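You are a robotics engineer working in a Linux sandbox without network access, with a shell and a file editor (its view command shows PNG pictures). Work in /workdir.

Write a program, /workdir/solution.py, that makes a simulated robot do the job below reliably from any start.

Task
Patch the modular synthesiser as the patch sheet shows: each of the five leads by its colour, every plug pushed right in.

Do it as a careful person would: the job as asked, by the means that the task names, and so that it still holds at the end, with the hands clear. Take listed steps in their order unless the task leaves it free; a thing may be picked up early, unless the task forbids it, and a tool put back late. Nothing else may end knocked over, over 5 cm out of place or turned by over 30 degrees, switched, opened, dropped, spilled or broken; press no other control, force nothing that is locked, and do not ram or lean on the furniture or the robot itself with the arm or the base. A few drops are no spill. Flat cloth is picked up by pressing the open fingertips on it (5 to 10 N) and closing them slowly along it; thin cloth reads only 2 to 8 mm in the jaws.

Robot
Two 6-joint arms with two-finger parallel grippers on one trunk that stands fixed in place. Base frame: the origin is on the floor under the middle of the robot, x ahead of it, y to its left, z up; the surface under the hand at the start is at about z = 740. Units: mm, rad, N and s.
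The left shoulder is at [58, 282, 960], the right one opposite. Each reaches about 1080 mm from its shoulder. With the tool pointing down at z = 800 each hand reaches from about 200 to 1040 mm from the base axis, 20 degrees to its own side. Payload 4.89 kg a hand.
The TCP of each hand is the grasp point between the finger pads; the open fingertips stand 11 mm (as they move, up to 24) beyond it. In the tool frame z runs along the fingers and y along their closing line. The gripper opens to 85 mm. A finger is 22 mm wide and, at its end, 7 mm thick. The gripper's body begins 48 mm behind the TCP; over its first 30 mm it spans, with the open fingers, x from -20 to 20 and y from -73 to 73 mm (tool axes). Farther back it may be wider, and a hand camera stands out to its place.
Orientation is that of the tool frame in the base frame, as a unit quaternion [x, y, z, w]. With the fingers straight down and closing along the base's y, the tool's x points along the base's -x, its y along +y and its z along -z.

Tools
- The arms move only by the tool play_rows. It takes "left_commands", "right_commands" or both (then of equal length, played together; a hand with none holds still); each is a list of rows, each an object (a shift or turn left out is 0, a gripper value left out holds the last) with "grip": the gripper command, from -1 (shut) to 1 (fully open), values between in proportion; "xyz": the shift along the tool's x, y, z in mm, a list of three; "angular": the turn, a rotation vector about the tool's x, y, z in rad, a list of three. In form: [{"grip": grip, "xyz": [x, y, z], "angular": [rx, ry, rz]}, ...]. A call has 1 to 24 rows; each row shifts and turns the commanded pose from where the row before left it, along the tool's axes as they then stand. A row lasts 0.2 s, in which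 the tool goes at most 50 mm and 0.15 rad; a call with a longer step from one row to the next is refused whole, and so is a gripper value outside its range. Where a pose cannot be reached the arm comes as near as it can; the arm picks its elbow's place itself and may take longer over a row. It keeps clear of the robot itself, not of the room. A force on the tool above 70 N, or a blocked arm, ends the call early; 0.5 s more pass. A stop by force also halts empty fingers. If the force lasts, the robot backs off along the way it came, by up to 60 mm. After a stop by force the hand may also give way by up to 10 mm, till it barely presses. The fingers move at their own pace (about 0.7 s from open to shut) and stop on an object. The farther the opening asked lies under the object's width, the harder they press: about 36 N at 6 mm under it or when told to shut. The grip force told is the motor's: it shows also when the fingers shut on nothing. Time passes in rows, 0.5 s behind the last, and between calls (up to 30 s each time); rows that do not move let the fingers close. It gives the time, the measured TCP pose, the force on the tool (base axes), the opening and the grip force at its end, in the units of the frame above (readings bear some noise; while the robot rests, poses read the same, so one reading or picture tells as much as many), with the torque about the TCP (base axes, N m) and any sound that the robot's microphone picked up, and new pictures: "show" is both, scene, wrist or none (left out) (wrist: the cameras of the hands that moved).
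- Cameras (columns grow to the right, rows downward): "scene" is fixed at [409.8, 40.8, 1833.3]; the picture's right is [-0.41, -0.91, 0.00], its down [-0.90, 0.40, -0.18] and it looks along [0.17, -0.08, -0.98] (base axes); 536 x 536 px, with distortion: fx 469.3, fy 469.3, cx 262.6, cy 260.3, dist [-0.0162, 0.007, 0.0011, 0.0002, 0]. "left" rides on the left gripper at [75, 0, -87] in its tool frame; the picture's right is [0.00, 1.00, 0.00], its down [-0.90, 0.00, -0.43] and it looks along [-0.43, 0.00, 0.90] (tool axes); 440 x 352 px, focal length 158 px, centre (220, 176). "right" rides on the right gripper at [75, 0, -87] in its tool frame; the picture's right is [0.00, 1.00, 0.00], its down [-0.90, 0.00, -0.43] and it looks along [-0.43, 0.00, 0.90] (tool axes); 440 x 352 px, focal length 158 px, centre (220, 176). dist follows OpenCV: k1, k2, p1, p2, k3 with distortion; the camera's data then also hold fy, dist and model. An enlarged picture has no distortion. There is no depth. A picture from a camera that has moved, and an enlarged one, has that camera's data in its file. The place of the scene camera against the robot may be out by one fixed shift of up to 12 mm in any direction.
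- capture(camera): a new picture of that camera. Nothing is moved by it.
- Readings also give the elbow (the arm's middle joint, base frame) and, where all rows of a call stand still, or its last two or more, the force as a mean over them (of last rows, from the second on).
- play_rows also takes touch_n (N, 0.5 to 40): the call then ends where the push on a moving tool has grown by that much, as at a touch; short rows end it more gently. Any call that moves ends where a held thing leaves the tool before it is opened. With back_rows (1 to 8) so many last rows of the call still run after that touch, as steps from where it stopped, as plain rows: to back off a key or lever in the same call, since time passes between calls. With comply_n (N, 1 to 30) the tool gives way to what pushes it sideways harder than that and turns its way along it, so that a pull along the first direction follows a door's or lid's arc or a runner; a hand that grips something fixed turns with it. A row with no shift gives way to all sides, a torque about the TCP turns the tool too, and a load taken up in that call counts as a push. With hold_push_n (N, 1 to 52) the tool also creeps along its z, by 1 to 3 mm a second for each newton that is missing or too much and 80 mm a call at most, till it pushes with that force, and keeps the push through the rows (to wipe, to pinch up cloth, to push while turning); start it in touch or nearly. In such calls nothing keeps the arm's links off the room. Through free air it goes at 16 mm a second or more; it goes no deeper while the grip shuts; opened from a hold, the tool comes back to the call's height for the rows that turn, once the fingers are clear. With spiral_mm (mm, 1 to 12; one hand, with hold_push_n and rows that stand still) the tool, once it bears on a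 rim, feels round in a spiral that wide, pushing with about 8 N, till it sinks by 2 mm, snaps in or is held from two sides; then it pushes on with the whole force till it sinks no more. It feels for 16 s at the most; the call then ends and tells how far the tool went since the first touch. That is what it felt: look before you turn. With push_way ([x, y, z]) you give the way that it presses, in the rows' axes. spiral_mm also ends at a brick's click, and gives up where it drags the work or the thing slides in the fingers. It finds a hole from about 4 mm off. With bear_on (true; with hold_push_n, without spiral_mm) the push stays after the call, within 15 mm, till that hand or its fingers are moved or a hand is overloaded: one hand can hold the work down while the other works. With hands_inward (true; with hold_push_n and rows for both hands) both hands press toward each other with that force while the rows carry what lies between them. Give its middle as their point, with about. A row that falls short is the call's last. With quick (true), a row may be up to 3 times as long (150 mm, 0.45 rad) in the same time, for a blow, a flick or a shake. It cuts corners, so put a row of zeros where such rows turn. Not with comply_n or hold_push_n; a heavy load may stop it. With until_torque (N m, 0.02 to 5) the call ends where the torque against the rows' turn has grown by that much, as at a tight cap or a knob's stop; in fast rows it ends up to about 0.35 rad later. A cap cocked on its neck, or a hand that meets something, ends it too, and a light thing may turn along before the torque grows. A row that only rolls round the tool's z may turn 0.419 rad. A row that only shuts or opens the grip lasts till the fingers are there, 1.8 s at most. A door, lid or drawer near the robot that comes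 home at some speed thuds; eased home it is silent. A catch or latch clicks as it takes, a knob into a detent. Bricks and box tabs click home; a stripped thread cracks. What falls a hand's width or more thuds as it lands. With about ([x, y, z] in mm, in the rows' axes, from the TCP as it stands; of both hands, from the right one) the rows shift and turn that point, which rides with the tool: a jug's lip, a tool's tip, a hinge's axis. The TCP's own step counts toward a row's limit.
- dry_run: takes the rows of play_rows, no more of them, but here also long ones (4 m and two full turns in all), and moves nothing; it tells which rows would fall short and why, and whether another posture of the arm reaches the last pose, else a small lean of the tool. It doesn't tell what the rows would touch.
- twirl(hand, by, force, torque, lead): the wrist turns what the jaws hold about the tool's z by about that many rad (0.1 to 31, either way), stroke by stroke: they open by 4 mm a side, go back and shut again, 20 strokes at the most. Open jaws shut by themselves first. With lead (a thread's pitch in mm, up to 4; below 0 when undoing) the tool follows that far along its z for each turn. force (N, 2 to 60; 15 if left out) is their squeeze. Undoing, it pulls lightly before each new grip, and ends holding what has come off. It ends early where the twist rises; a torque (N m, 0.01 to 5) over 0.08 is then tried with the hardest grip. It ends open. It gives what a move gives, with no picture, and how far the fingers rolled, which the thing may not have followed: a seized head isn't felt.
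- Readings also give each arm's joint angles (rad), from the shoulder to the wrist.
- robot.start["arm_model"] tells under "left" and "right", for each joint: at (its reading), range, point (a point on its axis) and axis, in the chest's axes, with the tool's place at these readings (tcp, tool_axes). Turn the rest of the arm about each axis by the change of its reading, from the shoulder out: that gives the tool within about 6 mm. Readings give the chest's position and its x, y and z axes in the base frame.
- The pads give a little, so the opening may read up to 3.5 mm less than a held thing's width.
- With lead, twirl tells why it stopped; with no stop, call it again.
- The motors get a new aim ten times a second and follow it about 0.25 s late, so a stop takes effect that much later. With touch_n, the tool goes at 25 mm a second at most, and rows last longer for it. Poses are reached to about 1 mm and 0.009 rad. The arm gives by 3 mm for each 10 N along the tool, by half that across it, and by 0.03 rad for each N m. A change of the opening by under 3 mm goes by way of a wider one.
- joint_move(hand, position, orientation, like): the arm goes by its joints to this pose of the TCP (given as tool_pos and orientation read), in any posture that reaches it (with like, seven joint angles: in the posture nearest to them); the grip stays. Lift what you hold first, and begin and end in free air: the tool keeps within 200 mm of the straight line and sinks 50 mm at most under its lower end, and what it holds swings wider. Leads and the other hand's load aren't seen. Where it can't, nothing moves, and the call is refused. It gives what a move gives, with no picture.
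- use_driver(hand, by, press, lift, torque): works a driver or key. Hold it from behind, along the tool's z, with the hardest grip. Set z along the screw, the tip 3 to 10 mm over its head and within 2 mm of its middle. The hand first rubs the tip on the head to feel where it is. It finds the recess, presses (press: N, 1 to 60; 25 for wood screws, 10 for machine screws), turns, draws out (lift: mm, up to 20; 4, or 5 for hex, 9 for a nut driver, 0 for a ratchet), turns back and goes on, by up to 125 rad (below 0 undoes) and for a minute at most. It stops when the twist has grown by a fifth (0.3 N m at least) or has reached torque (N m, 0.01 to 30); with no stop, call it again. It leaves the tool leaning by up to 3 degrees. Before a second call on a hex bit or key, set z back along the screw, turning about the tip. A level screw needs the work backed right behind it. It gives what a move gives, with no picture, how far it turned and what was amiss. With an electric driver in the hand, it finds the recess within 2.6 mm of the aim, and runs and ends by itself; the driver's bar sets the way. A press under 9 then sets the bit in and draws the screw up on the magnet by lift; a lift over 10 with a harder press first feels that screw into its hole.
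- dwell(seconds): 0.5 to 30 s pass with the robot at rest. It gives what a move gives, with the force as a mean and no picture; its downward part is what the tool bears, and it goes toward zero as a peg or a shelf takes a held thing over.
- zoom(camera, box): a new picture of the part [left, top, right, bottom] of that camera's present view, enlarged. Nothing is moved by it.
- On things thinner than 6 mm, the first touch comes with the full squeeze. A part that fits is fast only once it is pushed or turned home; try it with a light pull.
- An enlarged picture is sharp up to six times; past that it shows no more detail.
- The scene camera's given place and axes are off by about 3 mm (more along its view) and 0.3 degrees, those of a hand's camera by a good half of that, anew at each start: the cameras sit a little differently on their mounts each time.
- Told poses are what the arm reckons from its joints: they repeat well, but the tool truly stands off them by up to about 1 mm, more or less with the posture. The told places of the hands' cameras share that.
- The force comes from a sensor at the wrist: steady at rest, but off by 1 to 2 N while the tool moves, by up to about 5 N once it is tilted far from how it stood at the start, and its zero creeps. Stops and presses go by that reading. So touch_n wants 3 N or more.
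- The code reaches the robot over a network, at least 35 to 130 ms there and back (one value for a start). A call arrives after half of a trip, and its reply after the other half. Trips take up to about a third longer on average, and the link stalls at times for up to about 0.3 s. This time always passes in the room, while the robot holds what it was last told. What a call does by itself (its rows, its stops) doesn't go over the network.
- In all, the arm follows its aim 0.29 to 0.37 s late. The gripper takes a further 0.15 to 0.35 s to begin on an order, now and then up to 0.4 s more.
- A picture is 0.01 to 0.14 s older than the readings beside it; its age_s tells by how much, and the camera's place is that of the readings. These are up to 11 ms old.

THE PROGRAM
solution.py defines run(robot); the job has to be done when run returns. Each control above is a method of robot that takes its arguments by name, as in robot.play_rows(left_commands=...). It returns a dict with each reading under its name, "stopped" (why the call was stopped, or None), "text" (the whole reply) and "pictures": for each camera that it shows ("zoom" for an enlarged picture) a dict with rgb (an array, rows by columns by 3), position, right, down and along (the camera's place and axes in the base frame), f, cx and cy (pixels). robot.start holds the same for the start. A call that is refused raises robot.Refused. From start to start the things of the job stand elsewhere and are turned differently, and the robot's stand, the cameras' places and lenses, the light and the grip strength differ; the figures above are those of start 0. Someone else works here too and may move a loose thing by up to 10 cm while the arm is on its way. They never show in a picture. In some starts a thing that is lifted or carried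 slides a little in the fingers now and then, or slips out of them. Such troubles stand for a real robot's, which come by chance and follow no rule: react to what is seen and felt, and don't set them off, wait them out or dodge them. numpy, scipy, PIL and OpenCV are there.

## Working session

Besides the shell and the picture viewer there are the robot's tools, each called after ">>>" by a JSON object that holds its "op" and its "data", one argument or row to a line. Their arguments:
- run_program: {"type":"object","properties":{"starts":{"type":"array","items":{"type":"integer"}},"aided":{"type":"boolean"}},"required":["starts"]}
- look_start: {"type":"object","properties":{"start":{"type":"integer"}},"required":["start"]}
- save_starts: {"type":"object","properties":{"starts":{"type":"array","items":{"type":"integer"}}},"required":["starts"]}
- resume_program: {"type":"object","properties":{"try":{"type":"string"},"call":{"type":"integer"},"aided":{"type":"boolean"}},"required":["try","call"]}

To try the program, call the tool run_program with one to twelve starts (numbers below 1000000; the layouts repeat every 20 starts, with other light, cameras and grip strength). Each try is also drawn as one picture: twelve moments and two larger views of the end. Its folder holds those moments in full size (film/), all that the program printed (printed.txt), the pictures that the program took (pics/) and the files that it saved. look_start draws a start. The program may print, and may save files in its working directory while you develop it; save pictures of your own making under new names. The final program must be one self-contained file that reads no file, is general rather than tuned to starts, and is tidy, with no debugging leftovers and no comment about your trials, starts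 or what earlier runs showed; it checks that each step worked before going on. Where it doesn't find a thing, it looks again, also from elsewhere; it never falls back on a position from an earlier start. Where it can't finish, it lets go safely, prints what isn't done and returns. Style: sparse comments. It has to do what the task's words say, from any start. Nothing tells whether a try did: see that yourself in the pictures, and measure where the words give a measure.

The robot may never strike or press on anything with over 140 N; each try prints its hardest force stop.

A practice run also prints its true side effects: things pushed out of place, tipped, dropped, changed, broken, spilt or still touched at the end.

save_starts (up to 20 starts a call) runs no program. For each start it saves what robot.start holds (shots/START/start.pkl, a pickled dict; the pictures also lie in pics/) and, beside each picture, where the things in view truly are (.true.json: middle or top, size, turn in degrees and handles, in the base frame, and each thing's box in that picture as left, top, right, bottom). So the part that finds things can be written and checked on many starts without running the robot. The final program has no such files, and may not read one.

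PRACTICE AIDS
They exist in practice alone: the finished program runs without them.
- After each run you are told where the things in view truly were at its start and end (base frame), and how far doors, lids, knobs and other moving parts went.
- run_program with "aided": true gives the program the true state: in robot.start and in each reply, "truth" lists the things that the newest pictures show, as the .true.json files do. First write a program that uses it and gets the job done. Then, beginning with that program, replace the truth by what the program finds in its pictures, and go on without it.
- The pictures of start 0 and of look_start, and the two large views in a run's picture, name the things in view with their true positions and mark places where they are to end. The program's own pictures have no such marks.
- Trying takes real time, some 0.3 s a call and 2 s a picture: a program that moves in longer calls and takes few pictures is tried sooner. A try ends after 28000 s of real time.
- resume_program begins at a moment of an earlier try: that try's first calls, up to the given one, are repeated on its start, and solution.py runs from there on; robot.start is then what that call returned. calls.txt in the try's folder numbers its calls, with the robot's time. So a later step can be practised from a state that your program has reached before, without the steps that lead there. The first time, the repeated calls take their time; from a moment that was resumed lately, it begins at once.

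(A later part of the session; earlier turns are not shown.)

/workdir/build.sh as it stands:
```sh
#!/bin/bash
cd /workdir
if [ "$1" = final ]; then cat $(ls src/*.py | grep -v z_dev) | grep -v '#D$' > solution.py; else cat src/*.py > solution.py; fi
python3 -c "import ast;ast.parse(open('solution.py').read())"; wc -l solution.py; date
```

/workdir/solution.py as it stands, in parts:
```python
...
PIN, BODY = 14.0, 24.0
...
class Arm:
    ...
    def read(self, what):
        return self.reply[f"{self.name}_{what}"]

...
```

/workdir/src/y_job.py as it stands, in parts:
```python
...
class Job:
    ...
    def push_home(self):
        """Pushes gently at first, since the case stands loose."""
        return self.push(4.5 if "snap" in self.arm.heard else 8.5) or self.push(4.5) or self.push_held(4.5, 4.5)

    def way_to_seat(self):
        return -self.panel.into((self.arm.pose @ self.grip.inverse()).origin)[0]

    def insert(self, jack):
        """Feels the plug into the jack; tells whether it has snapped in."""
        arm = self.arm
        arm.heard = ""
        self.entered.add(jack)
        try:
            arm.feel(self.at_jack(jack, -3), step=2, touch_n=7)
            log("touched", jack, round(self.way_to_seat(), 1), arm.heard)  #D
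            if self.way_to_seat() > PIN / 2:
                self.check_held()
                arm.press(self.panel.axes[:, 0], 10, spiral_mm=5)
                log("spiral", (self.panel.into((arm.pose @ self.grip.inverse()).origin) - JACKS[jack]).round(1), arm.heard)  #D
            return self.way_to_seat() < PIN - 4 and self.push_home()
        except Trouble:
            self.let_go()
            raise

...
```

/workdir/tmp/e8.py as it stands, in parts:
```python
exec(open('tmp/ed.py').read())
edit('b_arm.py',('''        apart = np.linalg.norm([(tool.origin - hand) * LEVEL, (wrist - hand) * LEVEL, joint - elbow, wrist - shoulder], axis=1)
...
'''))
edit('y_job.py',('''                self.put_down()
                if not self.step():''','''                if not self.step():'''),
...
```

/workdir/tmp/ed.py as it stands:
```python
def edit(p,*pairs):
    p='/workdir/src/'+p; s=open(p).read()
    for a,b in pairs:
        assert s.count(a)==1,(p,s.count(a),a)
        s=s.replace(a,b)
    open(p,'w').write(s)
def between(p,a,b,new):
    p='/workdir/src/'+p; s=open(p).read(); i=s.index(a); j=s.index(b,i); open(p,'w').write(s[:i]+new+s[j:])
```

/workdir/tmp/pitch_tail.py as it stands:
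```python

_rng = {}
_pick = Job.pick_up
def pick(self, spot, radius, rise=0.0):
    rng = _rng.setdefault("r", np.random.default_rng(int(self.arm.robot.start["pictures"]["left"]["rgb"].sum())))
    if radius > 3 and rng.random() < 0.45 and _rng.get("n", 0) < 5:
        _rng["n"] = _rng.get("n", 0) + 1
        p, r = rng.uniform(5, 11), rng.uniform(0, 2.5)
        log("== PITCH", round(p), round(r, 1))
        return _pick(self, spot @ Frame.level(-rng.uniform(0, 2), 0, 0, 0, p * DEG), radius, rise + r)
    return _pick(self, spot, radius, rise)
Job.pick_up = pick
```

```bash
cd /workdir && grep -B14 "passed its limit" runs/034_start99/log.txt | grep -v "keep" | head -16 | cut -c1-200; for r in runs/034_*; do echo "# $r"; grep -h "PITCH\|inhand h1\|touched\|spiral \[\|TROUBLE\|push again\|past \|unplug" $r/log.txt | python3 -c "
import sys,re
out='';on=False
for l in sys.stdin:
    l=re.sub(r'^\[[^]]*\] ','',l).strip(); l=re.sub(r'\s+',' ',l.replace('array','').replace('inhand h1','').replace('(','').replace(')',''))
    if 'PITCH' in l: on=True; out+='\n'
    if l.startswith('past'):
        if on: out+=' OK'
        on=False; continue
    if on or 'TROUBLE' in l or '==' in l: out+=' |'+l.replace('!! TROUBLE','!!')[:48]
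print(out.strip())"; done
```

```text
[577 854s/1554] front 0.77
[578 856s/1559]   . l 4 [652.2  47.2 861.9] -2 F [ 0.4  1.1 -0.3] gap 9.8    
[579 856s/1560] fit_panel [ 0.35 -0.13 -0.01 -0.03] max 0.06 [[7, 10]]
[580 856s/1560] inhand h1 [(array([ 4.7,  0.3, -1.3]), 2, 82)]
[581 858s/1568]   . l 5 [677.3  31.2 803.5] -2 F [ 0.3  0.8 -0.7] gap 9.8    
[582 859s/1576]   . l 12 [680.1  31.  803.8] -2 F [-1.2  0.2 -1.1] gap 9.8 {'touch_n': 7}  stopped in row 5 (left hand): the force on the tool changed by as much as was asked; the commanded pose now l
[582 859s/1576] touched 7 17.6  
[583 875s/1648]   . l 6 [702.4  34.4 806.8] -2 F [-0.6  1.3 -1. ] gap 9.8 {'hold_push_n': 10, 'spiral_mm': 5}  stopped in row 6 (left hand): it sank and bears again, or is held from two sides; the com
[583 875s/1648] spiral [3.2 4.  1.3]   
[584 876s/1653]   . l 2 [704.   33.8 807.6] -2 F [-22.9   4.4   3.8] gap 9.8    
[584 876s/1653] push 8.5 [  4.5 -42.2  43.8] [-22.9   4.4   3.8]    
[585 877s/1656]   . l 1 [704.   33.8 807.5] -2 F [-18.5   3.5   3.4] gap 9.8    
[586 878s/1660]   . l 1 [704.9  33.6 806.8] -2 F [-1.8  0.7  0.4] gap 9.8   stopped in row 1 (left hand): the force on the tool passed its limit at 70 N (the readings are from after the stop); the com
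[587 880s/1664]   . l 1 [705.   33.6 806.4] -2 F [-2.7 -0.7 -0.5] gap 17.6    
[588 882s/1666]   . l 3 [675.9  33.2 870.5] -2 F [ 0.4  0.9 -1.1] gap 17.6    
[588 882s/1666] !! TROUBLE the left arm was stopped: stopped in row 1 (left hand): the force on the tool passed its limit at 70 N (the readings are from after the stop); the commanded pose is now the 
# runs/034_start2102
|== PITCH 10 1.7 |!! the grip is lost, the fingers stand at 6.5 mm
 |== PITCH 9 1.8 |!! the left arm was stopped: stopped in row 7 le | [[ 2.7, 0.3, -0.8], 2, 90] |touched 2 5.5 OK
 |== PITCH 7 0.6 | [[ 2.9, 0.1, -1.5], -1, 85] |touched 8 16.9 |spiral [-9.1 1.1 2.1] OK
 |== PITCH 5 0.7 | [[ 5. , -0.6, -1.4], 1, 85] |touched 7 18.3 |spiral [-15.4 -4.8 -0.3] |!! the grip is lost, the fingers stand at 0.0 mm | [[ 2.2, 0.1, -0.1], 0, 91] |touched 9 5.1 OK
# runs/034_start80
|== PITCH 7 0.1 | [[ 2.5, 0.2, -1.3], -1, 84] |touched 6 15.5 |spiral [-6.7 0.5 2.4] OK
 |== PITCH 11 0.8 | [[ 3.1, 0.3, -2.5], -1, 80] |touched 4 16.3 |spiral [ 3. 0.9 -3.5] | [[ -3.9, -0.1, -10.7], -9, 29] |touched 4 -2.1 |!! the plug did not snap into jack 5 | [[ 0.2, 0.4, -0.1], 0, 90] |touched 2 4.3 OK
 |== PITCH 9 1.8 | [[ 2.7, 0.1, -3.2], 0, 86] |touched 1 17.9 |spiral [-8.1 1.4 3.5] OK
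 |== PITCH 7 2.2 | [[ 2.9, -0.1, -3.9], -2, 83] |touched 4 17.7 |spiral [ 2.9 2.2 -2.4] |!! the grip is lost, the fingers stand at 6.8 mm |== unplug green 1 | [[-0.8, 0. , -0.1], 0, 90] |touched 1 4.3 OK
 |== PITCH 5 0.2 | [[ 2.4, 0.4, -1.4], -1, 86] |touched 4 7.9 |spiral [-2.3 -0.4 -1.3] snap OK
# runs/034_start86
|== PITCH 7 2.1 | [[ 2., 0., -4.], -1, 84] |touched 4 16.2 |spiral [3.1 1.3 1.4] |!! the grip is lost, the fingers stand at 6.8 mm
 |== PITCH 6 1.5 | [[ 0.3, 0. , -1.3], -1, 83] |touched 6 14.3 |spiral [3.2 3.4 2.9] | [[ -4.7, 0.3, -10. ], -8, 32] |touched 6 -1.8 |!! the plug did not snap into jack 7 | [[ 1.2, 0.6, -0.4], 0, 89] |touched 4 6.3 OK
 |== PITCH 7 0.1 | [[ 4.5, 0.2, -2.3], 0, 83] |touched 2 17.9 |spiral [ 3.1 -3.9 -3.1] |!! the grip is lost, the fingers stand at 7.2 mm | [[1.6, 0. , 0.1], 2, 89] |touched 2 7.4 |spiral [-2.7 0.2 1.2] snap OK
 |== PITCH 10 0.3 | [[ 5. , -0.7, -2.7], -3, 79] |touched 6 17.3 |spiral [ 3.4 -1.2 3.8] |!! the grip is lost, the fingers stand at 7.2 mm |== unplug red 5 | [[-0.1, 0.1, -1.9], -1, 89] |touched 5 4.4 OK
# runs/034_start91
|== PITCH 11 1.3 | [[ 2.5, 0.2, -2.2], 2, 79] |touched 8 14.7 |spiral [ 4.2 2.2 -2.5] | [[-5.1, -0.1, -9.9], 8, 30] |touched 8 -2.9 |!! the plug did not snap into jack 9 | [[1.2, 0. , 1. ], 0, 90] |touched 8 4.6 OK
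# runs/034_start94
|== PITCH 6 1.8 | [[ 1.4, 1. , -3.5], 0, 85] |touched 4 14.7 |spiral [-5.3 -4.4 -3.7] | [[-6.5, 1. , -9.9], -8, 32] |touched 4 -2.9 |!! the plug did not snap into jack 5 | [[ 1.3, 0.8, -0.5], 0, 90] |touched 6 4.6 OK
 |== PITCH 8 1.4 | [[ 3.4, 1.3, -2.8], 4, 82] |touched 5 16.3 |spiral [ 4. 0.7 -3. ] | [[-4.9, 1.1, -9.8], 9, 33] |touched 5 -2.9 |!! the plug did not snap into jack 6
 |== PITCH 6 2.2 |!! the left arm was stopped: stopped in row 4 le |== unplug red 6 | [[2.2, 0.6, 0.4], 0, 89] |touched 6 5.8 OK
 |== PITCH 7 1.4 | [[ 2.4, 1.1, -3.6], 1, 84] |touched 5 15.6 |spiral [-9.1 3.1 4.2] |!! the grip is lost, the fingers stand at 0.0 mm |!! the red plug cannot be gripped as it lies |!! the red plug cannot be gripped as it lies |== unplug red 6 | [[ 0.4, 1.2, -1.4], 0, 91] |touched 6 4.4 OK
 |== PITCH 6 0.1 | [[ 3.5, 1.4, -1.5], 1, 84] |touched 4 16.4 |spiral [-3.1 0.8 0. ] OK
# runs/034_start99
|== PITCH 6 0.3 | [[ 2.3, 0.2, -1.8], 1, 84] |touched 5 15.9 |spiral [-8. -2.2 2.5] OK
 |== PITCH 8 0.9 | [[ 4. , 0. , -1.9], 2, 81] |touched 0 17.2 |spiral [ 2.9 -0.8 -6.1] | [[ -2.4, 0.4, -11.1], 8, 33] |touched 0 -1.9 |!! the plug did not snap into jack 1 | [[ 1.5, -0.1, 0.6], 0, 90] |touched 0 5.7 OK
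 |== PITCH 10 0.7 | [[ 2.1, 0.3, -1.6], 1, 80] |touched 7 15.5 |spiral [ 3.3 -2.3 -4.6] |!! jack 8 was not seen | [[ 1.6, -0.3, -0.2], 0, 89] |touched 9 5.3 OK
 |== PITCH 5 1.8 |!! the grip is lost, the fingers stand at 5.9 mm
 |== PITCH 7 0.4 | [[ 4.7, 0.3, -1.3], 2, 82] |touched 7 17.6 |spiral [3.2 4. 1.3] |!! the left arm was stopped: stopped in row 1 le |== unplug white 9 | [[ 3.9, -0.3, -0.1], 0, 89] |touched 9 7.7 |spiral [-3.9 0.1 -0.3] snap OK
```

```bash
cd /workdir && python3 - <<'E'
exec(open('tmp/ed.py').read())
edit('y_job.py',
('''            return self.way_to_seat() < PIN - 4 and self.push_home()
''','''            # Past the seat without a snap, the plug has given way and the fingers are at the panel.
            return ("snap" in arm.heard or 0 < self.way_to_seat() < PIN - 4) and self.push_home()
'''))
E
./build.sh final; cp solution.py old/solution_035.py; cat src/*.py tmp/pitch_tail.py > solution.py; grep -n "def insert" -A20 src/y_job.py | cut -c1-140
```

```text
1275 solution.py
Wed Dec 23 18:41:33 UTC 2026
443:    def insert(self, jack):
444-        """Feels the plug into the jack; tells whether it has snapped in."""
445-        arm = self.arm
446-        arm.heard = ""
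447-        self.entered.add(jack)
448-        try:
449-            arm.feel(self.at_jack(jack, -3), step=2, touch_n=7)
450-            log("touched", jack, round(self.way_to_seat(), 1), arm.heard)  #D
451-            if self.way_to_seat() > PIN / 2:
452-                self.check_held()
453-                arm.press(self.panel.axes[:, 0], 10, spiral_mm=5)
454-                log("spiral", (self.panel.into((arm.pose @ self.grip.inverse()).origin) - JACKS[jack]).round(1), arm.heard)  #D
455-            # Past the seat without a snap, the plug has given way and the fingers are at the panel.
456-            return ("snap" in arm.heard or 0 < self.way_to_seat() < PIN - 4) and self.push_home()
457-        except Trouble:
458-            self.let_go()
459-            raise
460-
461-    def plug_in(self, jack):
462-        arm = self.arm
463-        self.approach(jack)
```

>>> {"op": "run_program", "data": {
  "starts": [99,86,83,90],
  "aided": true
}}

```text
start 99: the program ran to its end; ended at 902 s after 607 calls; force stops 0; side effects: none; picture: runs/035_start99/film.png
truly, at the start (base frame, mm): yellow patch lead middle [539.0, -116.0, 742.0]; yellow patch plug middle [651.0, -141.0, 745.0], turned 68.0 degrees; yellow patch plug middle [636.0, -176.0, 745.0], turned 68.0 degrees; green patch lead middle [600.0, 426.0, 742.0]; green patch plug middle [714.0, 431.0, 745.0], turned 83.0 degrees; green patch plug middle [709.0, 393.0, 745.0], turned 83.0 degrees; blue patch lead middle [647.0, -323.0, 742.0]; blue patch plug middle [760.0, -308.0, 745.0], turned 88.0 degrees; blue patch plug middle [759.0, -346.0, 745.0], turned 88.0 degrees; red patch lead middle [611.0, 280.0, 742.0]; red patch plug middle [710.0, 337.0, 745.0], turned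 110.0 degrees; red patch plug middle [723.0, 301.0, 745.0], turned 110.0 degrees; white patch lead middle [641.0, -204.0, 742.0]; white patch plug middle [755.0, -216.0, 745.0], turned 72.0 degrees; white patch plug middle [743.0, -252.0, 745.0], turned 72.0 degrees; blue mixer knob middle [590.0, 562.0, 749.0], turned -147.0 degrees
truly, at the end (base frame, mm): yellow patch lead middle [597.0, 205.0, 762.0]; yellow patch plug middle [705.0, 181.0, 782.0], turned -90.0 degrees; yellow patch plug middle [705.0, 242.0, 782.0], turned -90.0 degrees; green patch lead middle [597.0, 164.0, 760.0]; green patch plug middle [705.0, 211.0, 782.0], turned 90.0 degrees; green patch plug middle [705.0, 120.0, 782.0], turned 90.0 degrees; blue patch lead middle [600.0, 75.0, 761.0]; blue patch plug middle [705.0, 150.0, 782.0], turned 90.0 degrees; blue patch plug middle [705.0, -2.0, 782.0], turned 90.0 degrees; red patch lead middle [599.0, 68.0, 759.0]; red patch plug middle [705.0, 59.0, 782.0], turned 90.0 degrees; red patch plug middle [704.0, 89.0, 782.0], turned 90.0 degrees; white patch lead middle [598.0, -5.0, 760.0]; white patch plug middle [705.0, -33.0, 782.0], turned 90.0 degrees; white patch plug middle [705.0, 28.0, 782.0], turned 91.0 degrees
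Trying again: the plug did not snap into jack 1.
Trying again: the plug did not snap into jack 8.
Trying again: the grip is lost, the fingers stand at 5.5 mm.
Trying again: the plug did not snap into jack 8.
All five leads are patched.

start 86: the program ran to its end; ended at 1151 s after 766 calls; force stops 0; side effects: none; picture: runs/035_start86/film.png
truly, at the start (base frame, mm): yellow patch lead middle [609.0, -226.0, 742.0]; yellow patch plug middle [720.0, -205.0, 745.0], turned 94.0 degrees; yellow patch plug middle [723.0, -243.0, 745.0], turned 94.0 degrees; green patch lead middle [443.0, 398.0, 742.0]; green patch plug middle [554.0, 373.0, 745.0], turned 67.0 degrees; green patch plug middle [539.0, 337.0, 745.0], turned 67.0 degrees; blue patch lead middle [573.0, -442.0, 742.0]; blue patch plug middle [672.0, -386.0, 745.0], turned 110.0 degrees; blue patch plug middle [685.0, -422.0, 745.0], turned 110.0 degrees; red patch lead middle [583.0, 297.0, 742.0]; red patch plug middle [698.0, 297.0, 745.0], turned 78.0 degrees; white patch lead middle [432.0, -293.0, 742.0]; white patch plug middle [539.0, -255.0, 745.0], turned 100.0 degrees; white patch plug middle [546.0, -292.0, 745.0], turned 100.0 degrees; modular synthesiser middle [646.0, 24.0, 812.0], turned -87.0 degrees
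truly, at the end (base frame, mm): yellow patch lead middle [474.0, 150.0, 766.0]; yellow patch plug middle [583.0, 127.0, 782.0], turned -86.0 degrees; yellow patch plug middle [578.0, 187.0, 782.0], turned 94.0 degrees; green patch lead middle [481.0, 107.0, 764.0]; green patch plug middle [587.0, 66.0, 782.0], turned 94.0 degrees; green patch plug middle [581.0, 157.0, 782.0], turned -87.0 degrees; blue patch lead middle [486.0, 14.0, 761.0]; blue patch plug middle [585.0, 96.0, 782.0], turned 94.0 degrees; blue patch plug middle [595.0, -56.0, 782.0], turned 94.0 degrees; red patch lead middle [481.0, 11.0, 762.0]; red patch plug middle [589.0, 35.0, 782.0], turned 94.0 degrees; red patch plug middle [591.0, 5.0, 782.0], turned 94.0 degrees; white patch lead middle [489.0, -62.0, 764.0]; white patch plug middle [597.0, -86.0, 782.0], turned -86.0 degrees; white patch plug middle [593.0, -26.0, 782.0], turned -86.0 degrees; red mixer knob middle [490.0, 565.0, 749.0], turned -156.0 degrees
Trying again: the grip is lost, the fingers stand at 6.8 mm.
Trying again: the plug did not snap into jack 7.
Trying again: the plug did not snap into jack 8.
Trying again: something lies under the fingers.
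Trying again: the grip is lost, the fingers stand at 6.8 mm.
Trying again: the left arm was stopped: out of reach.
Trying again: the grip is lost, the fingers stand at 7.2 mm.
All five leads are patched.

start 83: the program ran to its end; ended at 898 s after 632 calls; force stops 0; side effects: none; picture: runs/035_start83/film.png
truly, at the start (base frame, mm): yellow patch lead middle [615.0, -140.0, 742.0]; yellow patch plug middle [714.0, -132.0, 745.0], turned 109.0 degrees; yellow patch plug middle [727.0, -168.0, 745.0], turned 109.0 degrees; green patch lead middle [520.0, 536.0, 742.0]; green patch plug middle [626.0, 497.0, 745.0], turned 60.0 degrees; green patch plug middle [608.0, 464.0, 745.0], turned 60.0 degrees; blue patch lead middle [539.0, -215.0, 745.0]; blue patch plug middle [645.0, -261.0, 745.0], turned 58.0 degrees; blue patch plug middle [621.0, -292.0, 745.0], turned 56.0 degrees; red patch lead middle [506.0, 407.0, 742.0]; red patch plug middle [620.0, 400.0, 745.0], turned 76.0 degrees; red patch plug middle [611.0, 363.0, 745.0], turned 76.0 degrees; white patch lead middle [554.0, -240.0, 743.0]; white patch plug middle [637.0, -162.0, 746.0], turned 122.0 degrees; white patch plug middle [659.0, -196.0, 745.0], turned 125.0 degrees; modular synthesiser middle [632.0, 129.0, 812.0], turned -80.0 degrees
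truly, at the end (base frame, mm): yellow patch lead middle [451.0, 219.0, 774.0]; yellow patch plug middle [555.0, 224.0, 782.0], turned 101.0 degrees; yellow patch plug middle [544.0, 284.0, 782.0], turned -80.0 degrees; green patch lead middle [452.0, 187.0, 761.0]; green patch plug middle [550.0, 254.0, 782.0], turned 100.0 degrees; green patch plug middle [566.0, 164.0, 782.0], turned 100.0 degrees; blue patch lead middle [473.0, 88.0, 777.0]; blue patch plug middle [587.0, 44.0, 782.0], turned -80.0 degrees; blue patch plug middle [561.0, 194.0, 782.0], turned -81.0 degrees; red patch lead middle [466.0, 114.0, 767.0]; red patch plug middle [577.0, 104.0, 782.0], turned 100.0 degrees; red patch plug middle [571.0, 134.0, 782.0], turned -80.0 degrees; white patch lead middle [485.0, 38.0, 761.0]; white patch plug middle [593.0, 14.0, 782.0], turned 100.0 degrees; white patch plug middle [582.0, 74.0, 782.0], turned 100.0 degrees; red mixer knob middle [490.0, 665.0, 749.0], turned -156.0 degrees
Trying again: the plug did not snap into jack 6.
Trying again: the plug did not snap into jack 4.
Trying again: the grip is lost, the fingers stand at 6.8 mm.
Trying again: the plug did not snap into jack 10.
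Trying again: the left arm was stopped: out of reach.
All five leads are patched.

start 90: the program ran to its end; ended at 715 s after 489 calls; force stops 0; side effects: none; picture: runs/035_start90/film.png
truly, at the start (base frame, mm): yellow patch lead middle [520.0, -251.0, 744.0]; yellow patch plug middle [634.0, -243.0, 745.0], turned 86.0 degrees; yellow patch plug middle [631.0, -264.0, 745.0], turned 91.0 degrees; green patch lead middle [619.0, 332.0, 742.0]; green patch plug middle [732.0, 320.0, 745.0], turned 74.0 degrees; green patch plug middle [722.0, 284.0, 745.0], turned 74.0 degrees; blue patch lead middle [625.0, -323.0, 742.0]; blue patch plug middle [733.0, -351.0, 745.0], turned 66.0 degrees; blue patch plug middle [722.0, -386.0, 745.0], turned 66.0 degrees; red patch lead middle [536.0, 239.0, 742.0]; red patch plug middle [649.0, 252.0, 745.0], turned 87.0 degrees; red patch plug middle [647.0, 214.0, 745.0], turned 87.0 degrees; white patch lead middle [604.0, -267.0, 744.0]; white patch plug middle [716.0, -267.0, 745.0], turned 84.0 degrees; white patch plug middle [715.0, -279.0, 745.0], turned 90.0 degrees; modular synthesiser middle [644.0, -17.0, 812.0], turned -84.0 degrees
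truly, at the end (base frame, mm): yellow patch lead middle [464.0, 97.0, 764.0]; yellow patch plug middle [575.0, 83.0, 782.0], turned -84.0 degrees; yellow patch plug middle [569.0, 144.0, 782.0], turned -84.0 degrees; green patch lead middle [469.0, 56.0, 760.0]; green patch plug middle [572.0, 114.0, 782.0], turned 96.0 degrees; green patch plug middle [581.0, 23.0, 782.0], turned 96.0 degrees; blue patch lead middle [485.0, -37.0, 769.0]; blue patch plug middle [593.0, -99.0, 782.0], turned -84.0 degrees; blue patch plug middle [578.0, 53.0, 782.0], turned 96.0 degrees; red patch lead middle [478.0, -38.0, 767.0]; red patch plug middle [586.0, -38.0, 782.0], turned 95.0 degrees; red patch plug middle [584.0, -8.0, 782.0], turned -85.0 degrees; white patch lead middle [485.0, -114.0, 761.0]; white patch plug middle [590.0, -69.0, 782.0], turned 96.0 degrees; white patch plug middle [596.0, -129.0, 782.0], turned 96.0 degrees; red mixer knob middle [490.0, 515.0, 749.0], turned -156.0 degrees
Trying again: the grip is lost, the fingers stand at 6.5 mm.
Trying again: the left arm was stopped: stopped in row 10 (left hand): the held thing left the tool; the commanded pose is now the measured one.
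Trying again: the grip is lost, the fingers stand at 6.5 mm.
All five leads are patched.
```

```bash
cd /workdir && ./build.sh final && wc -l solution.py && cmp solution.py old/solution_035.py && echo same && python3 -c "import ast;ast.parse(open('solution.py').read())" && grep -n "truth\|open(\|pickle\|imwrite\|\.save" solution.py
```

```text
1275 solution.py
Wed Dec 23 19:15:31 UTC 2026
1275 solution.py
same
```

```bash
cd /workdir && sed -n 1,420p solution.py
```

```text
"""Patch the modular synthesiser as its patch sheet shows."""

from contextlib import contextmanager, suppress
from functools import partial
from itertools import permutations, product

import cv2
import numpy as np
from scipy import ndimage
from scipy.optimize import least_squares
from scipy.spatial.transform import Rotation
from scipy.special import softmax

DEG = np.pi / 180
UP, LEVEL = np.array([0.0, 0.0, 1.0]), np.array([1.0, 1.0, 0.0])
DESK = 740.0
COLOURS = ("yellow", "green", "blue", "red", "white")
TINTS = dict(zip(COLOURS, np.array([(0, 1, -1), (-1, 1, 0), (-1, 0, 1), (1, -1, 0), (1 / 3,) * 3], np.float32)))

# Synthesiser and sheet. Their frames stand on the desk: x into the face, y to the left.
CASE_WIDTH, CASE_DEPTH, CASE_HEIGHT = 390.0, 112.0, 144.0
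MODULE = 61.0
JACK_HEIGHT = 42.0
JACKS = np.array([[0, (5.5 - k) * MODULE / 2, JACK_HEIGHT] for k in range(12)])
SHEET_WIDTH, SHEET_LENGTH, SHEET_LEAN = 420.0, 306.0, 30 * DEG

# Plug. Its frame lies where the pin meets the body, x along the pin.
PIN, BODY = 14.0, 24.0
BODY_RADIUS, CABLE_RADIUS = 5.0, 2.2
SNAP = 1.5  # it snaps in this far before its seat

# The hand leans back over the cable, which keeps it off the knobs.
LEAN = 30 * DEG
FINGERTIP = np.array([2.5, 0.0, -26.7])  # the leaning fingers' lowest corner, from the TCP
GRIP_SPOT = -22.5  # where along the plug that corner goes
HANG_BEHIND, HANG_BELOW = 60.0, 394.0  # the free end of a lifted lead, from the TCP

# Balls (x, y, z, radius) that cover the hand and its camera, in the tool's frame.
HAND = np.array([(0, y * side, z, radius) for side in (1, -1) for y, z, radius in
                 ((12, 14, 11), (14, -8, 14), (32, -32, 20), (48, -50, 20), (48, -68, 20))]
                + [(0, 0, -100, 42), (0, 0, -150, 50), (0, 0, -240, 62), (82, 0, -98, 33)], float)

# Edges of an open finger in the tool's frame: both ends, and the way from dark to light.
FINGER_EDGES = np.array([((-12.7, 43.7, -17), (-12.7, 43.7, 4), (0, -1, 0)),
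                         ((-8, 42.6, 10.05), (6, 42.6, 10.05), (0, -1, 0)),
                         ((9.3, 45.5, -24), (9.3, 45.5, 5), (0, 1, 0)),
                         ((9.3, 43, 9.55), (9.3, 44.6, 9.55), (0.8, 0, 0.6)),
                         ((9.3, 46.5, -25.5), (9.3, 49.5, -25.5), (0.7, 0, 0.7)),
                         ((9.3, 50.85, -24), (9.3, 50.85, -2), (0, -1, 0))])


class Trouble(Exception):
    """A step did not work."""


# ---------------------------------------------------------------- geometry

class Frame:
    def __init__(self, origin, axes):
        self.origin = np.array(origin, float)
        self.axes = np.array(axes, float)

    @classmethod
    def level(cls, x, y, z, yaw, pitch=0.0):
        return cls([x, y, z], Rotation.from_euler("ZY", [yaw, -pitch]).as_matrix())

    @property
    def yaw(self):
        return np.arctan2(-self.axes[0, 1], self.axes[1, 1])

    @property
    def pitch(self):
        return np.arcsin(self.axes[2, 0])

    def out(self, points):
        return np.asarray(points) @ self.axes.T + self.origin

    def into(self, points):
        return (np.asarray(points) - self.origin) @ self.axes

    def shifted(self, shift):
        return Frame(self.origin + shift, self.axes)

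    def raised_to(self, height):
        return self.shifted(UP * max(DESK + height - self.origin[2], 0))

    def inverse(self):
        return Frame(-self.origin @ self.axes, self.axes.T)

    def __matmul__(self, other):
        return Frame(self.out(other.origin), self.axes @ other.axes)


def tool_at(position, yaw, lean=LEAN):
    return Frame(position, Frame.level(0, 0, 0, yaw, lean).axes @ np.diag([-1.0, 1.0, -1.0]))


def heading(yaw):
    return np.array([np.cos(yaw), np.sin(yaw), 0.0])


def wrap(angle):
    return (angle + np.pi) % (2 * np.pi) - np.pi


def grid(*axes):
    return np.stack(np.meshgrid(*axes, indexing="ij"), -1).astype(float)


class Picture:
    def __init__(self, data, correction):
        self.rgb = np.asarray(data["rgb"], np.float32)
        self.told = Frame(data["position"], np.array([data["right"], data["down"], data["along"]]).T)
        self.eye = self.told @ correction
        self.f = data["f"]
        self.centre = np.array([data["cx"], data["cy"]])
        self.lightness = np.log(self.rgb.mean(2) + 8)

    def project(self, points):
        local = self.eye.into(points)
        return self.centre + self.f * local[..., :2] / np.maximum(local[..., 2:], 1.0)

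    def sample(self, points, image=None):
        """Values at the given points of the room; NaN outside the picture."""
        image = self.rgb if image is None else image
        pixels = self.project(points).reshape(-1, 2) - 0.5
        count = len(pixels)
        table = np.pad(pixels, ((0, -count % 1024), (0, 0))).reshape(-1, 1024, 2)
        values = cv2.remap(image, np.clip(table, -9, 9999).astype(np.float32), None,
                           cv2.INTER_LINEAR, borderValue=(np.nan,) * 4)
        return values.reshape(-1, *image.shape[2:])[:count].reshape(np.shape(points)[:-1] + image.shape[2:])


# ---------------------------------------------------------------- arms

WRIST_BEHIND, WRIST_ASIDE, WRIST_LINK, ARM_LENGTH = 242.0, 134.0, 100.0, 817.0

# Where an idle hand waits, the right one short of the floor lamp, and its elbow and shoulder then.
RESTS = {1: ((330, 660, 1120), (0, 277, 1355), (183, 358, 960)),
         -1: ((260, -600, 980), (-20, -190, 1300), (188, -369, 960))}


class Arm:
    def __init__(self, robot, name):
        self.robot = robot
        self.name = name
        self.side = 1 if name == "left" else -1
        self.reply = robot.start
        self.base = np.add(robot.start["chest position"], robot.start["arm_model"][name]["point"][0])
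        self.rest = tool_at(RESTS[self.side][0], 20 * DEG * self.side, 0)
        self.ready = tool_at([380, 250 * self.side, DESK + 250], 0, 0)
        self.heard = ""
        self.knocks = 0
        self.correction = Frame(np.zeros(3), np.eye(3))
        self.lens = Picture(robot.start["pictures"][name], self.correction)
        self.mount = self.pose.inverse() @ self.lens.told

    def read(self, what):
        return self.reply[f"{self.name}_{what}"]

    @property
    def pose(self):
        return Frame(self.read("tool_pos"), Rotation.from_quat(self.read("orientation")).as_matrix())

    @property
    def gap(self):
        return self.read("finger_gap")

    @property
    def force(self):
        return np.array(self.read("force"), float)

    def play(self, rows, **options):
        """Plays the rows; tells whether all of them ran."""
        for first in range(0, len(rows), 24):
            self.reply = self.robot.play_rows(**{f"{self.name}_commands": rows[first:first + 24]}, **options)
            self.heard += f" {self.reply.get('heard', '')}"
            if self.reply["stopped"] or "out of reach" in self.reply["text"]:
                return False
        return True

    def bearing(self, tool):
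        """Where the arm points when its tool is there."""
        x, y = (tool.out([0, 0, -WRIST_BEHIND]) - self.base)[:2]
        return np.arctan2(y, x) + self.side * np.arcsin(min(WRIST_ASIDE / np.hypot(x, y), 1))

    def wrist_turn(self, tool):
        return wrap(tool.yaw - self.bearing(tool))

    def forearm_end(self, tool):
        """Points along the joint between forearm and wrist, ending in the forearm."""
        across = heading(self.bearing(tool) + 90 * DEG)
        inward = np.cross(across, tool.axes[:, 2])
        joint = tool.out([0, 0, -WRIST_BEHIND]) + WRIST_LINK * inward / np.linalg.norm(inward)
        return joint + np.outer([0, 0.5, 1], across * self.side * WRIST_ASIDE)

    def clearance(self, tool, solids):
        centres = np.vstack([tool.out(HAND[:, :3]), self.forearm_end(tool)])
        radii = np.r_[HAND[:, 3], 50, 50, 50]
        return min((solid.distance(centres) - radii).min() for solid in solids)

    def reaches(self, tool):
        joint, _, forearm = self.forearm_end(tool)
        hand, elbow, shoulder = RESTS[-self.side]
        wrist = tool.out([0, 0, -WRIST_BEHIND])
        gaps = [((tool.origin - hand) * LEVEL, 240), ((wrist - hand) * LEVEL, 240), (wrist - shoulder, 220),
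                (joint - elbow, 310), ((joint - elbow) * LEVEL, 195)]
        return (200 < np.linalg.norm(forearm - self.base) < ARM_LENGTH - 20 and abs(self.wrist_turn(tool)) < 158 * DEG
                and all(np.linalg.norm(gap) > least for gap, least in gaps))

    def drawn_in(self, tool):
        """The pose, brought as much nearer as the arm's length demands."""
        for _ in range(4):
            span = self.forearm_end(tool)[2] - self.base
            excess = max(np.linalg.norm(span) - (ARM_LENGTH - 20), 0)
            tool = tool.shifted(-excess * span * LEVEL / np.hypot(*span[:2]))
        return tool

    def steps(self, start, goal, step):
        """Poses along the way, swinging round on the side that the wrist allows."""
        swing = self.bearing(goal) + self.wrist_turn(goal) - self.bearing(start) - self.wrist_turn(start)
        swung = Rotation.from_rotvec(swing * UP).as_matrix() @ start.axes
        tilt = Rotation.from_matrix(swung.T @ goal.axes).as_rotvec()
        shift = goal.origin - start.origin
        count = np.ceil(max(np.linalg.norm(shift) / step, (abs(swing) + np.linalg.norm(tilt)) / 0.145) - 1e-6)
        return [Frame(start.origin + part * shift,
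                      Rotation.from_rotvec(part * swing * UP).as_matrix() @ start.axes
                      @ Rotation.from_rotvec(part * tilt).as_matrix())
                for part in np.arange(1, count + 1) / max(count, 1)]

    def feel(self, *goals, step=48.0, settle=0, gap=None, **options):
        """Moves through the goals; tells whether it got there without a stop."""
        rows, here = [], self.pose
        for goal in goals:
            for there in self.steps(here, goal, step):
                change = here.inverse() @ there
                rows.append({"xyz": change.origin.tolist(),
                             "angular": Rotation.from_matrix(change.axes).as_rotvec().tolist()})
                here = there
        rows += [{"xyz": [0.0, 0.0, 0.0]} for _ in range(settle or not rows)]
        if gap is not None:
            rows[0]["grip"] = gap / 42.5 - 1
        return self.play(rows, **options)

    def move(self, *goals, **options):
        if not self.feel(*goals, **options):
            self.knocks += any(word in str(self.reply["stopped"]) for word in ("blocked", "force"))
            raise Trouble(f"the {self.name} arm was stopped: {self.reply['stopped'] or 'out of reach'}")

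    def press(self, way, force, **options):
        self.feel(settle=6, hold_push_n=force, push_way=(way @ self.pose.axes).tolist(), **options)

    def set_gap(self, gap):
        self.play([{"grip": gap / 42.5 - 1}])

    def pixel_of(self, points):
        local = (self.pose @ self.mount @ self.correction).into(points)
        return self.lens.centre + self.lens.f * local[..., :2] / np.maximum(local[..., 2:], 1.0)

    def enlarge(self, pixel, times):
        half = self.lens.centre / times
        middle = np.clip(pixel, half, 2 * self.lens.centre - half)
        box = np.r_[middle - half, middle + half].tolist()
        return Picture(self.robot.zoom(camera=self.name, box=box)["pictures"]["zoom"], self.correction)

    def look_at(self, point, times):
        return self.enlarge(self.pixel_of(point), times)

    def calibrate(self):
        """Measures from the open fingers how the camera sits on the hand."""
        edges = np.concatenate([FINGER_EDGES, FINGER_EDGES * [1, -1, 1]])
        points, ways = np.linspace(edges[:, 0], edges[:, 1], 12), edges[:, 2]
        steps = np.arange(-5, 6)
        for pose in (self.pose, self.ready):
            self.move(pose, gap=85, settle=1)
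            tool = self.pose
            picture = self.look_at(tool.out([0, 0, -8]), 2.3)
            image = cv2.GaussianBlur(picture.lightness, (0, 0), 1)
            shift = np.zeros(3)
            for size in (1.4, 0.4, 0.1):
                shifts = shift + grid(steps, steps, steps).reshape(-1, 3) * size
                light, dark = (picture.sample(tool.out(points + shifts[:, None, None] + band * ways), image)
                               for band in (size + 0.2, -size - 0.2))
                contrast = np.nan_to_num(light - dark).mean((1, 2))
                shift = shifts[contrast.argmax()]
            if contrast.max() > 0.2:
                self.correction = Frame(-shift @ self.mount.axes, np.eye(3))
                return


# ---------------------------------------------------------------- panel and sheet

def panel_pattern(top=150):
    """Points of the front, up to that height, and whether they are light (1) or dark (-1)."""
    points, shades = [], []
    for module in range(6):
        shade = -1 if module % 2 else 1
        middle = (2.5 - module) * MODULE
        spots = [(0, y, z, shade) for y in (-27, -14, 0, 14, 27) for z in (26, 71)]
        spots += [(0, y, z, shade) for y in (-27, 27) for z in (42, 116)]
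        spots += [(0, y, z, shade) for y in (-10, 10) for z in (17, 138)]
        spots += [(x, y, z, -1) for y in (-10, 10) for x, z in ((0, 8), (6, 143))]
        points += [(x, middle + y, z) for x, y, z, _ in spots if z < top]
        shades += [shade for _, _, z, shade in spots if z < top]
    return np.array(points, float), np.array(shades, float)


def on_sheet(across, down):
    """A place on the sheet, in mm from its top left corner, in the sheet's frame."""
    rise = SHEET_LENGTH - np.asarray(down, float)
    return np.stack(np.broadcast_arrays(rise * np.sin(SHEET_LEAN), SHEET_WIDTH / 2 - across,
                                        rise * np.cos(SHEET_LEAN)), -1)


def pattern_match(picture, image, pattern, places):
    points, shades = pattern
    cos, sin = np.cos(places[:, 2:]), np.sin(places[:, 2:])
    x = places[:, :1] + cos * points[:, 0] - sin * points[:, 1]
    y = places[:, 1:2] + sin * points[:, 0] + cos * points[:, 1]
    values = picture.sample(np.stack([x, y, DESK + points[:, 2] + 0 * x], -1), image)
    values = np.nan_to_num(values, nan=float(np.median(image)))
    values -= values.mean(1, keepdims=True)
    shades = (shades - shades.mean()) / shades.std()
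    return (values * shades).mean(1) / np.sqrt(values.var(1) + 0.01)


def find_pattern(picture, image, pattern, xs, ys, yaws):
    """The frame on the desk where the pattern fits best, and how well it does."""
    rough = cv2.GaussianBlur(image, (0, 0), 1.5)
    places = grid(yaws, xs, ys)[..., [1, 2, 0]].reshape(len(yaws), -1, 3)
    scores = np.array([pattern_match(picture, rough, pattern, some) for some in places])
    best = places.reshape(-1, 3)[scores.argmax()]
    steps = np.arange(-4, 5)
    for size in (3.0, 1.0, 0.4):
        places = best + grid(steps, steps, steps * 0.3 * DEG).reshape(-1, 3) * size
        scores = pattern_match(picture, rough, pattern, places)
        best = places[scores.argmax()]
    return Frame.level(best[0], best[1], DESK, best[2]), scores.max()


def find_holes(picture, panel, jacks, reach):
    """Where the holes of these jacks show, as points of the panel's plane."""
    scale, margin = 4, 7
    offsets = np.arange(-(reach + margin) * scale, (reach + margin) * scale + 1) / scale
    near = np.arange(-margin * scale, margin * scale + 1) / scale
    radius = np.hypot(*np.meshgrid(near, near))
    template = np.clip((radius - 1.7) / 1.0, 0, 1).astype(np.float32)
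    ring = (radius < 6).astype(np.float32)
    found = {}
    for jack in jacks:
        patch = picture.sample(panel.out(JACKS[jack] + grid([0], offsets, offsets)[0]), picture.lightness)
        if np.isnan(patch).any():
            continue
        match = np.nan_to_num(cv2.matchTemplate(patch, template, cv2.TM_CCOEFF_NORMED, mask=ring), posinf=0)
        row, column = np.unravel_index(match.argmax(), match.shape)
        if match.max() < 0.75 or not (0 < row < len(match) - 1 and 0 < column < len(match) - 1):
            continue
        peak = [row + parabola_top(match[row - 1:row + 2, column]),
                column + parabola_top(match[row, column - 1:column + 2])]
        found[jack] = panel.out(JACKS[jack] + np.r_[0, np.array(peak) / scale - reach])
    return found


def parabola_top(three):
    return (three[2] - three[0]) / max(2 * (2 * three[1] - three[0] - three[2]), 1e-9)


def fit_panel(views, panel, doubts):
    """The panel's frame that best explains the holes seen; doubts are those of x, y, z and yaw."""
    def moved(change):
        return panel @ Frame.level(*change * doubts)

    def errors(change):
        parts = [change]
        for picture, holes in views:
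            seen = picture.eye.into(np.reshape(list(holes.values()), (-1, 3)))
            due = picture.eye.into(moved(change).out(JACKS[list(holes)]))
            parts.append((due[:, :2] - seen[:, :2] * due[:, 2:] / seen[:, 2:]).ravel() / 0.3)
        return np.concatenate(parts)

    result = least_squares(errors, np.zeros(4), loss="soft_l1")
    return moved(result.x)


def sheet_pattern():
    """Points just inside (1) and outside (-1) the sheet's top and sides."""
    across, down = np.linspace(10, SHEET_WIDTH - 10, 21), np.linspace(10, 190, 10)
    points, shades = [], []
    for inset in (2, 6, -2, -6):
        points += [on_sheet(across, inset), on_sheet(inset, down), on_sheet(SHEET_WIDTH - inset, down)]
        shades += [np.sign(inset)] * (len(across) + 2 * len(down))
    return np.vstack(points), np.array(shades, float)


def read_patch(picture, sheet):
    """The two jacks of each colour, from the row of dots drawn on the sheet."""
    cells = grid(np.arange(55, 125), np.arange(-8, SHEET_WIDTH + 8))
    strip = picture.sample(sheet.out(on_sheet(cells[..., 1], cells[..., 0])))
    if np.isnan(strip).any():
        raise Trouble("the patch sheet is not wholly in view")
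    paper = ndimage.median_filter(np.percentile(strip, 65, axis=0), (41, 1))
    ratio = (strip / paper).astype(np.float32)
    tints = ndimage.gaussian_filter(colour_strengths(ratio)[..., :4], (2, 2, 0))
    dots = ndimage.gaussian_filter(np.clip(tints.max(2) * 3, 0, 1), 1.5)

    # The dots are evenly spaced, and are where the drawn leads end above.
    fits = grid(np.arange(18, 40), np.arange(-4, 5), np.arange(-8, 9), np.arange(32, 35, 0.25)).reshape(-1, 4)
    steps = np.arange(12) - 5.5
    rows = np.rint(fits[:, :1] + fits[:, 1:2] * steps / 5.5).astype(int)
    columns = np.rint(SHEET_WIDTH / 2 + 8 + fits[:, 2:3] + fits[:, 3:] * steps).astype(int)
    best = (dots[rows, columns] - dots[rows - 9, columns]).sum(1).argmax()
    rows, columns = rows[best], columns[best]

    tint = tints[rows, columns]
    plain = tint.max(1) < 0.2
    patch = {colour: np.flatnonzero(~plain & (tint.argmax(1) == index)).tolist()
             for index, colour in enumerate(COLOURS[:4])}
    # A white lead differs from the paper by its brightness and by its outline under the dot.
    grey = ratio.mean(2)
    white = {jack: grey[row - 2:row + 3, column - 2:column + 3].mean()
```

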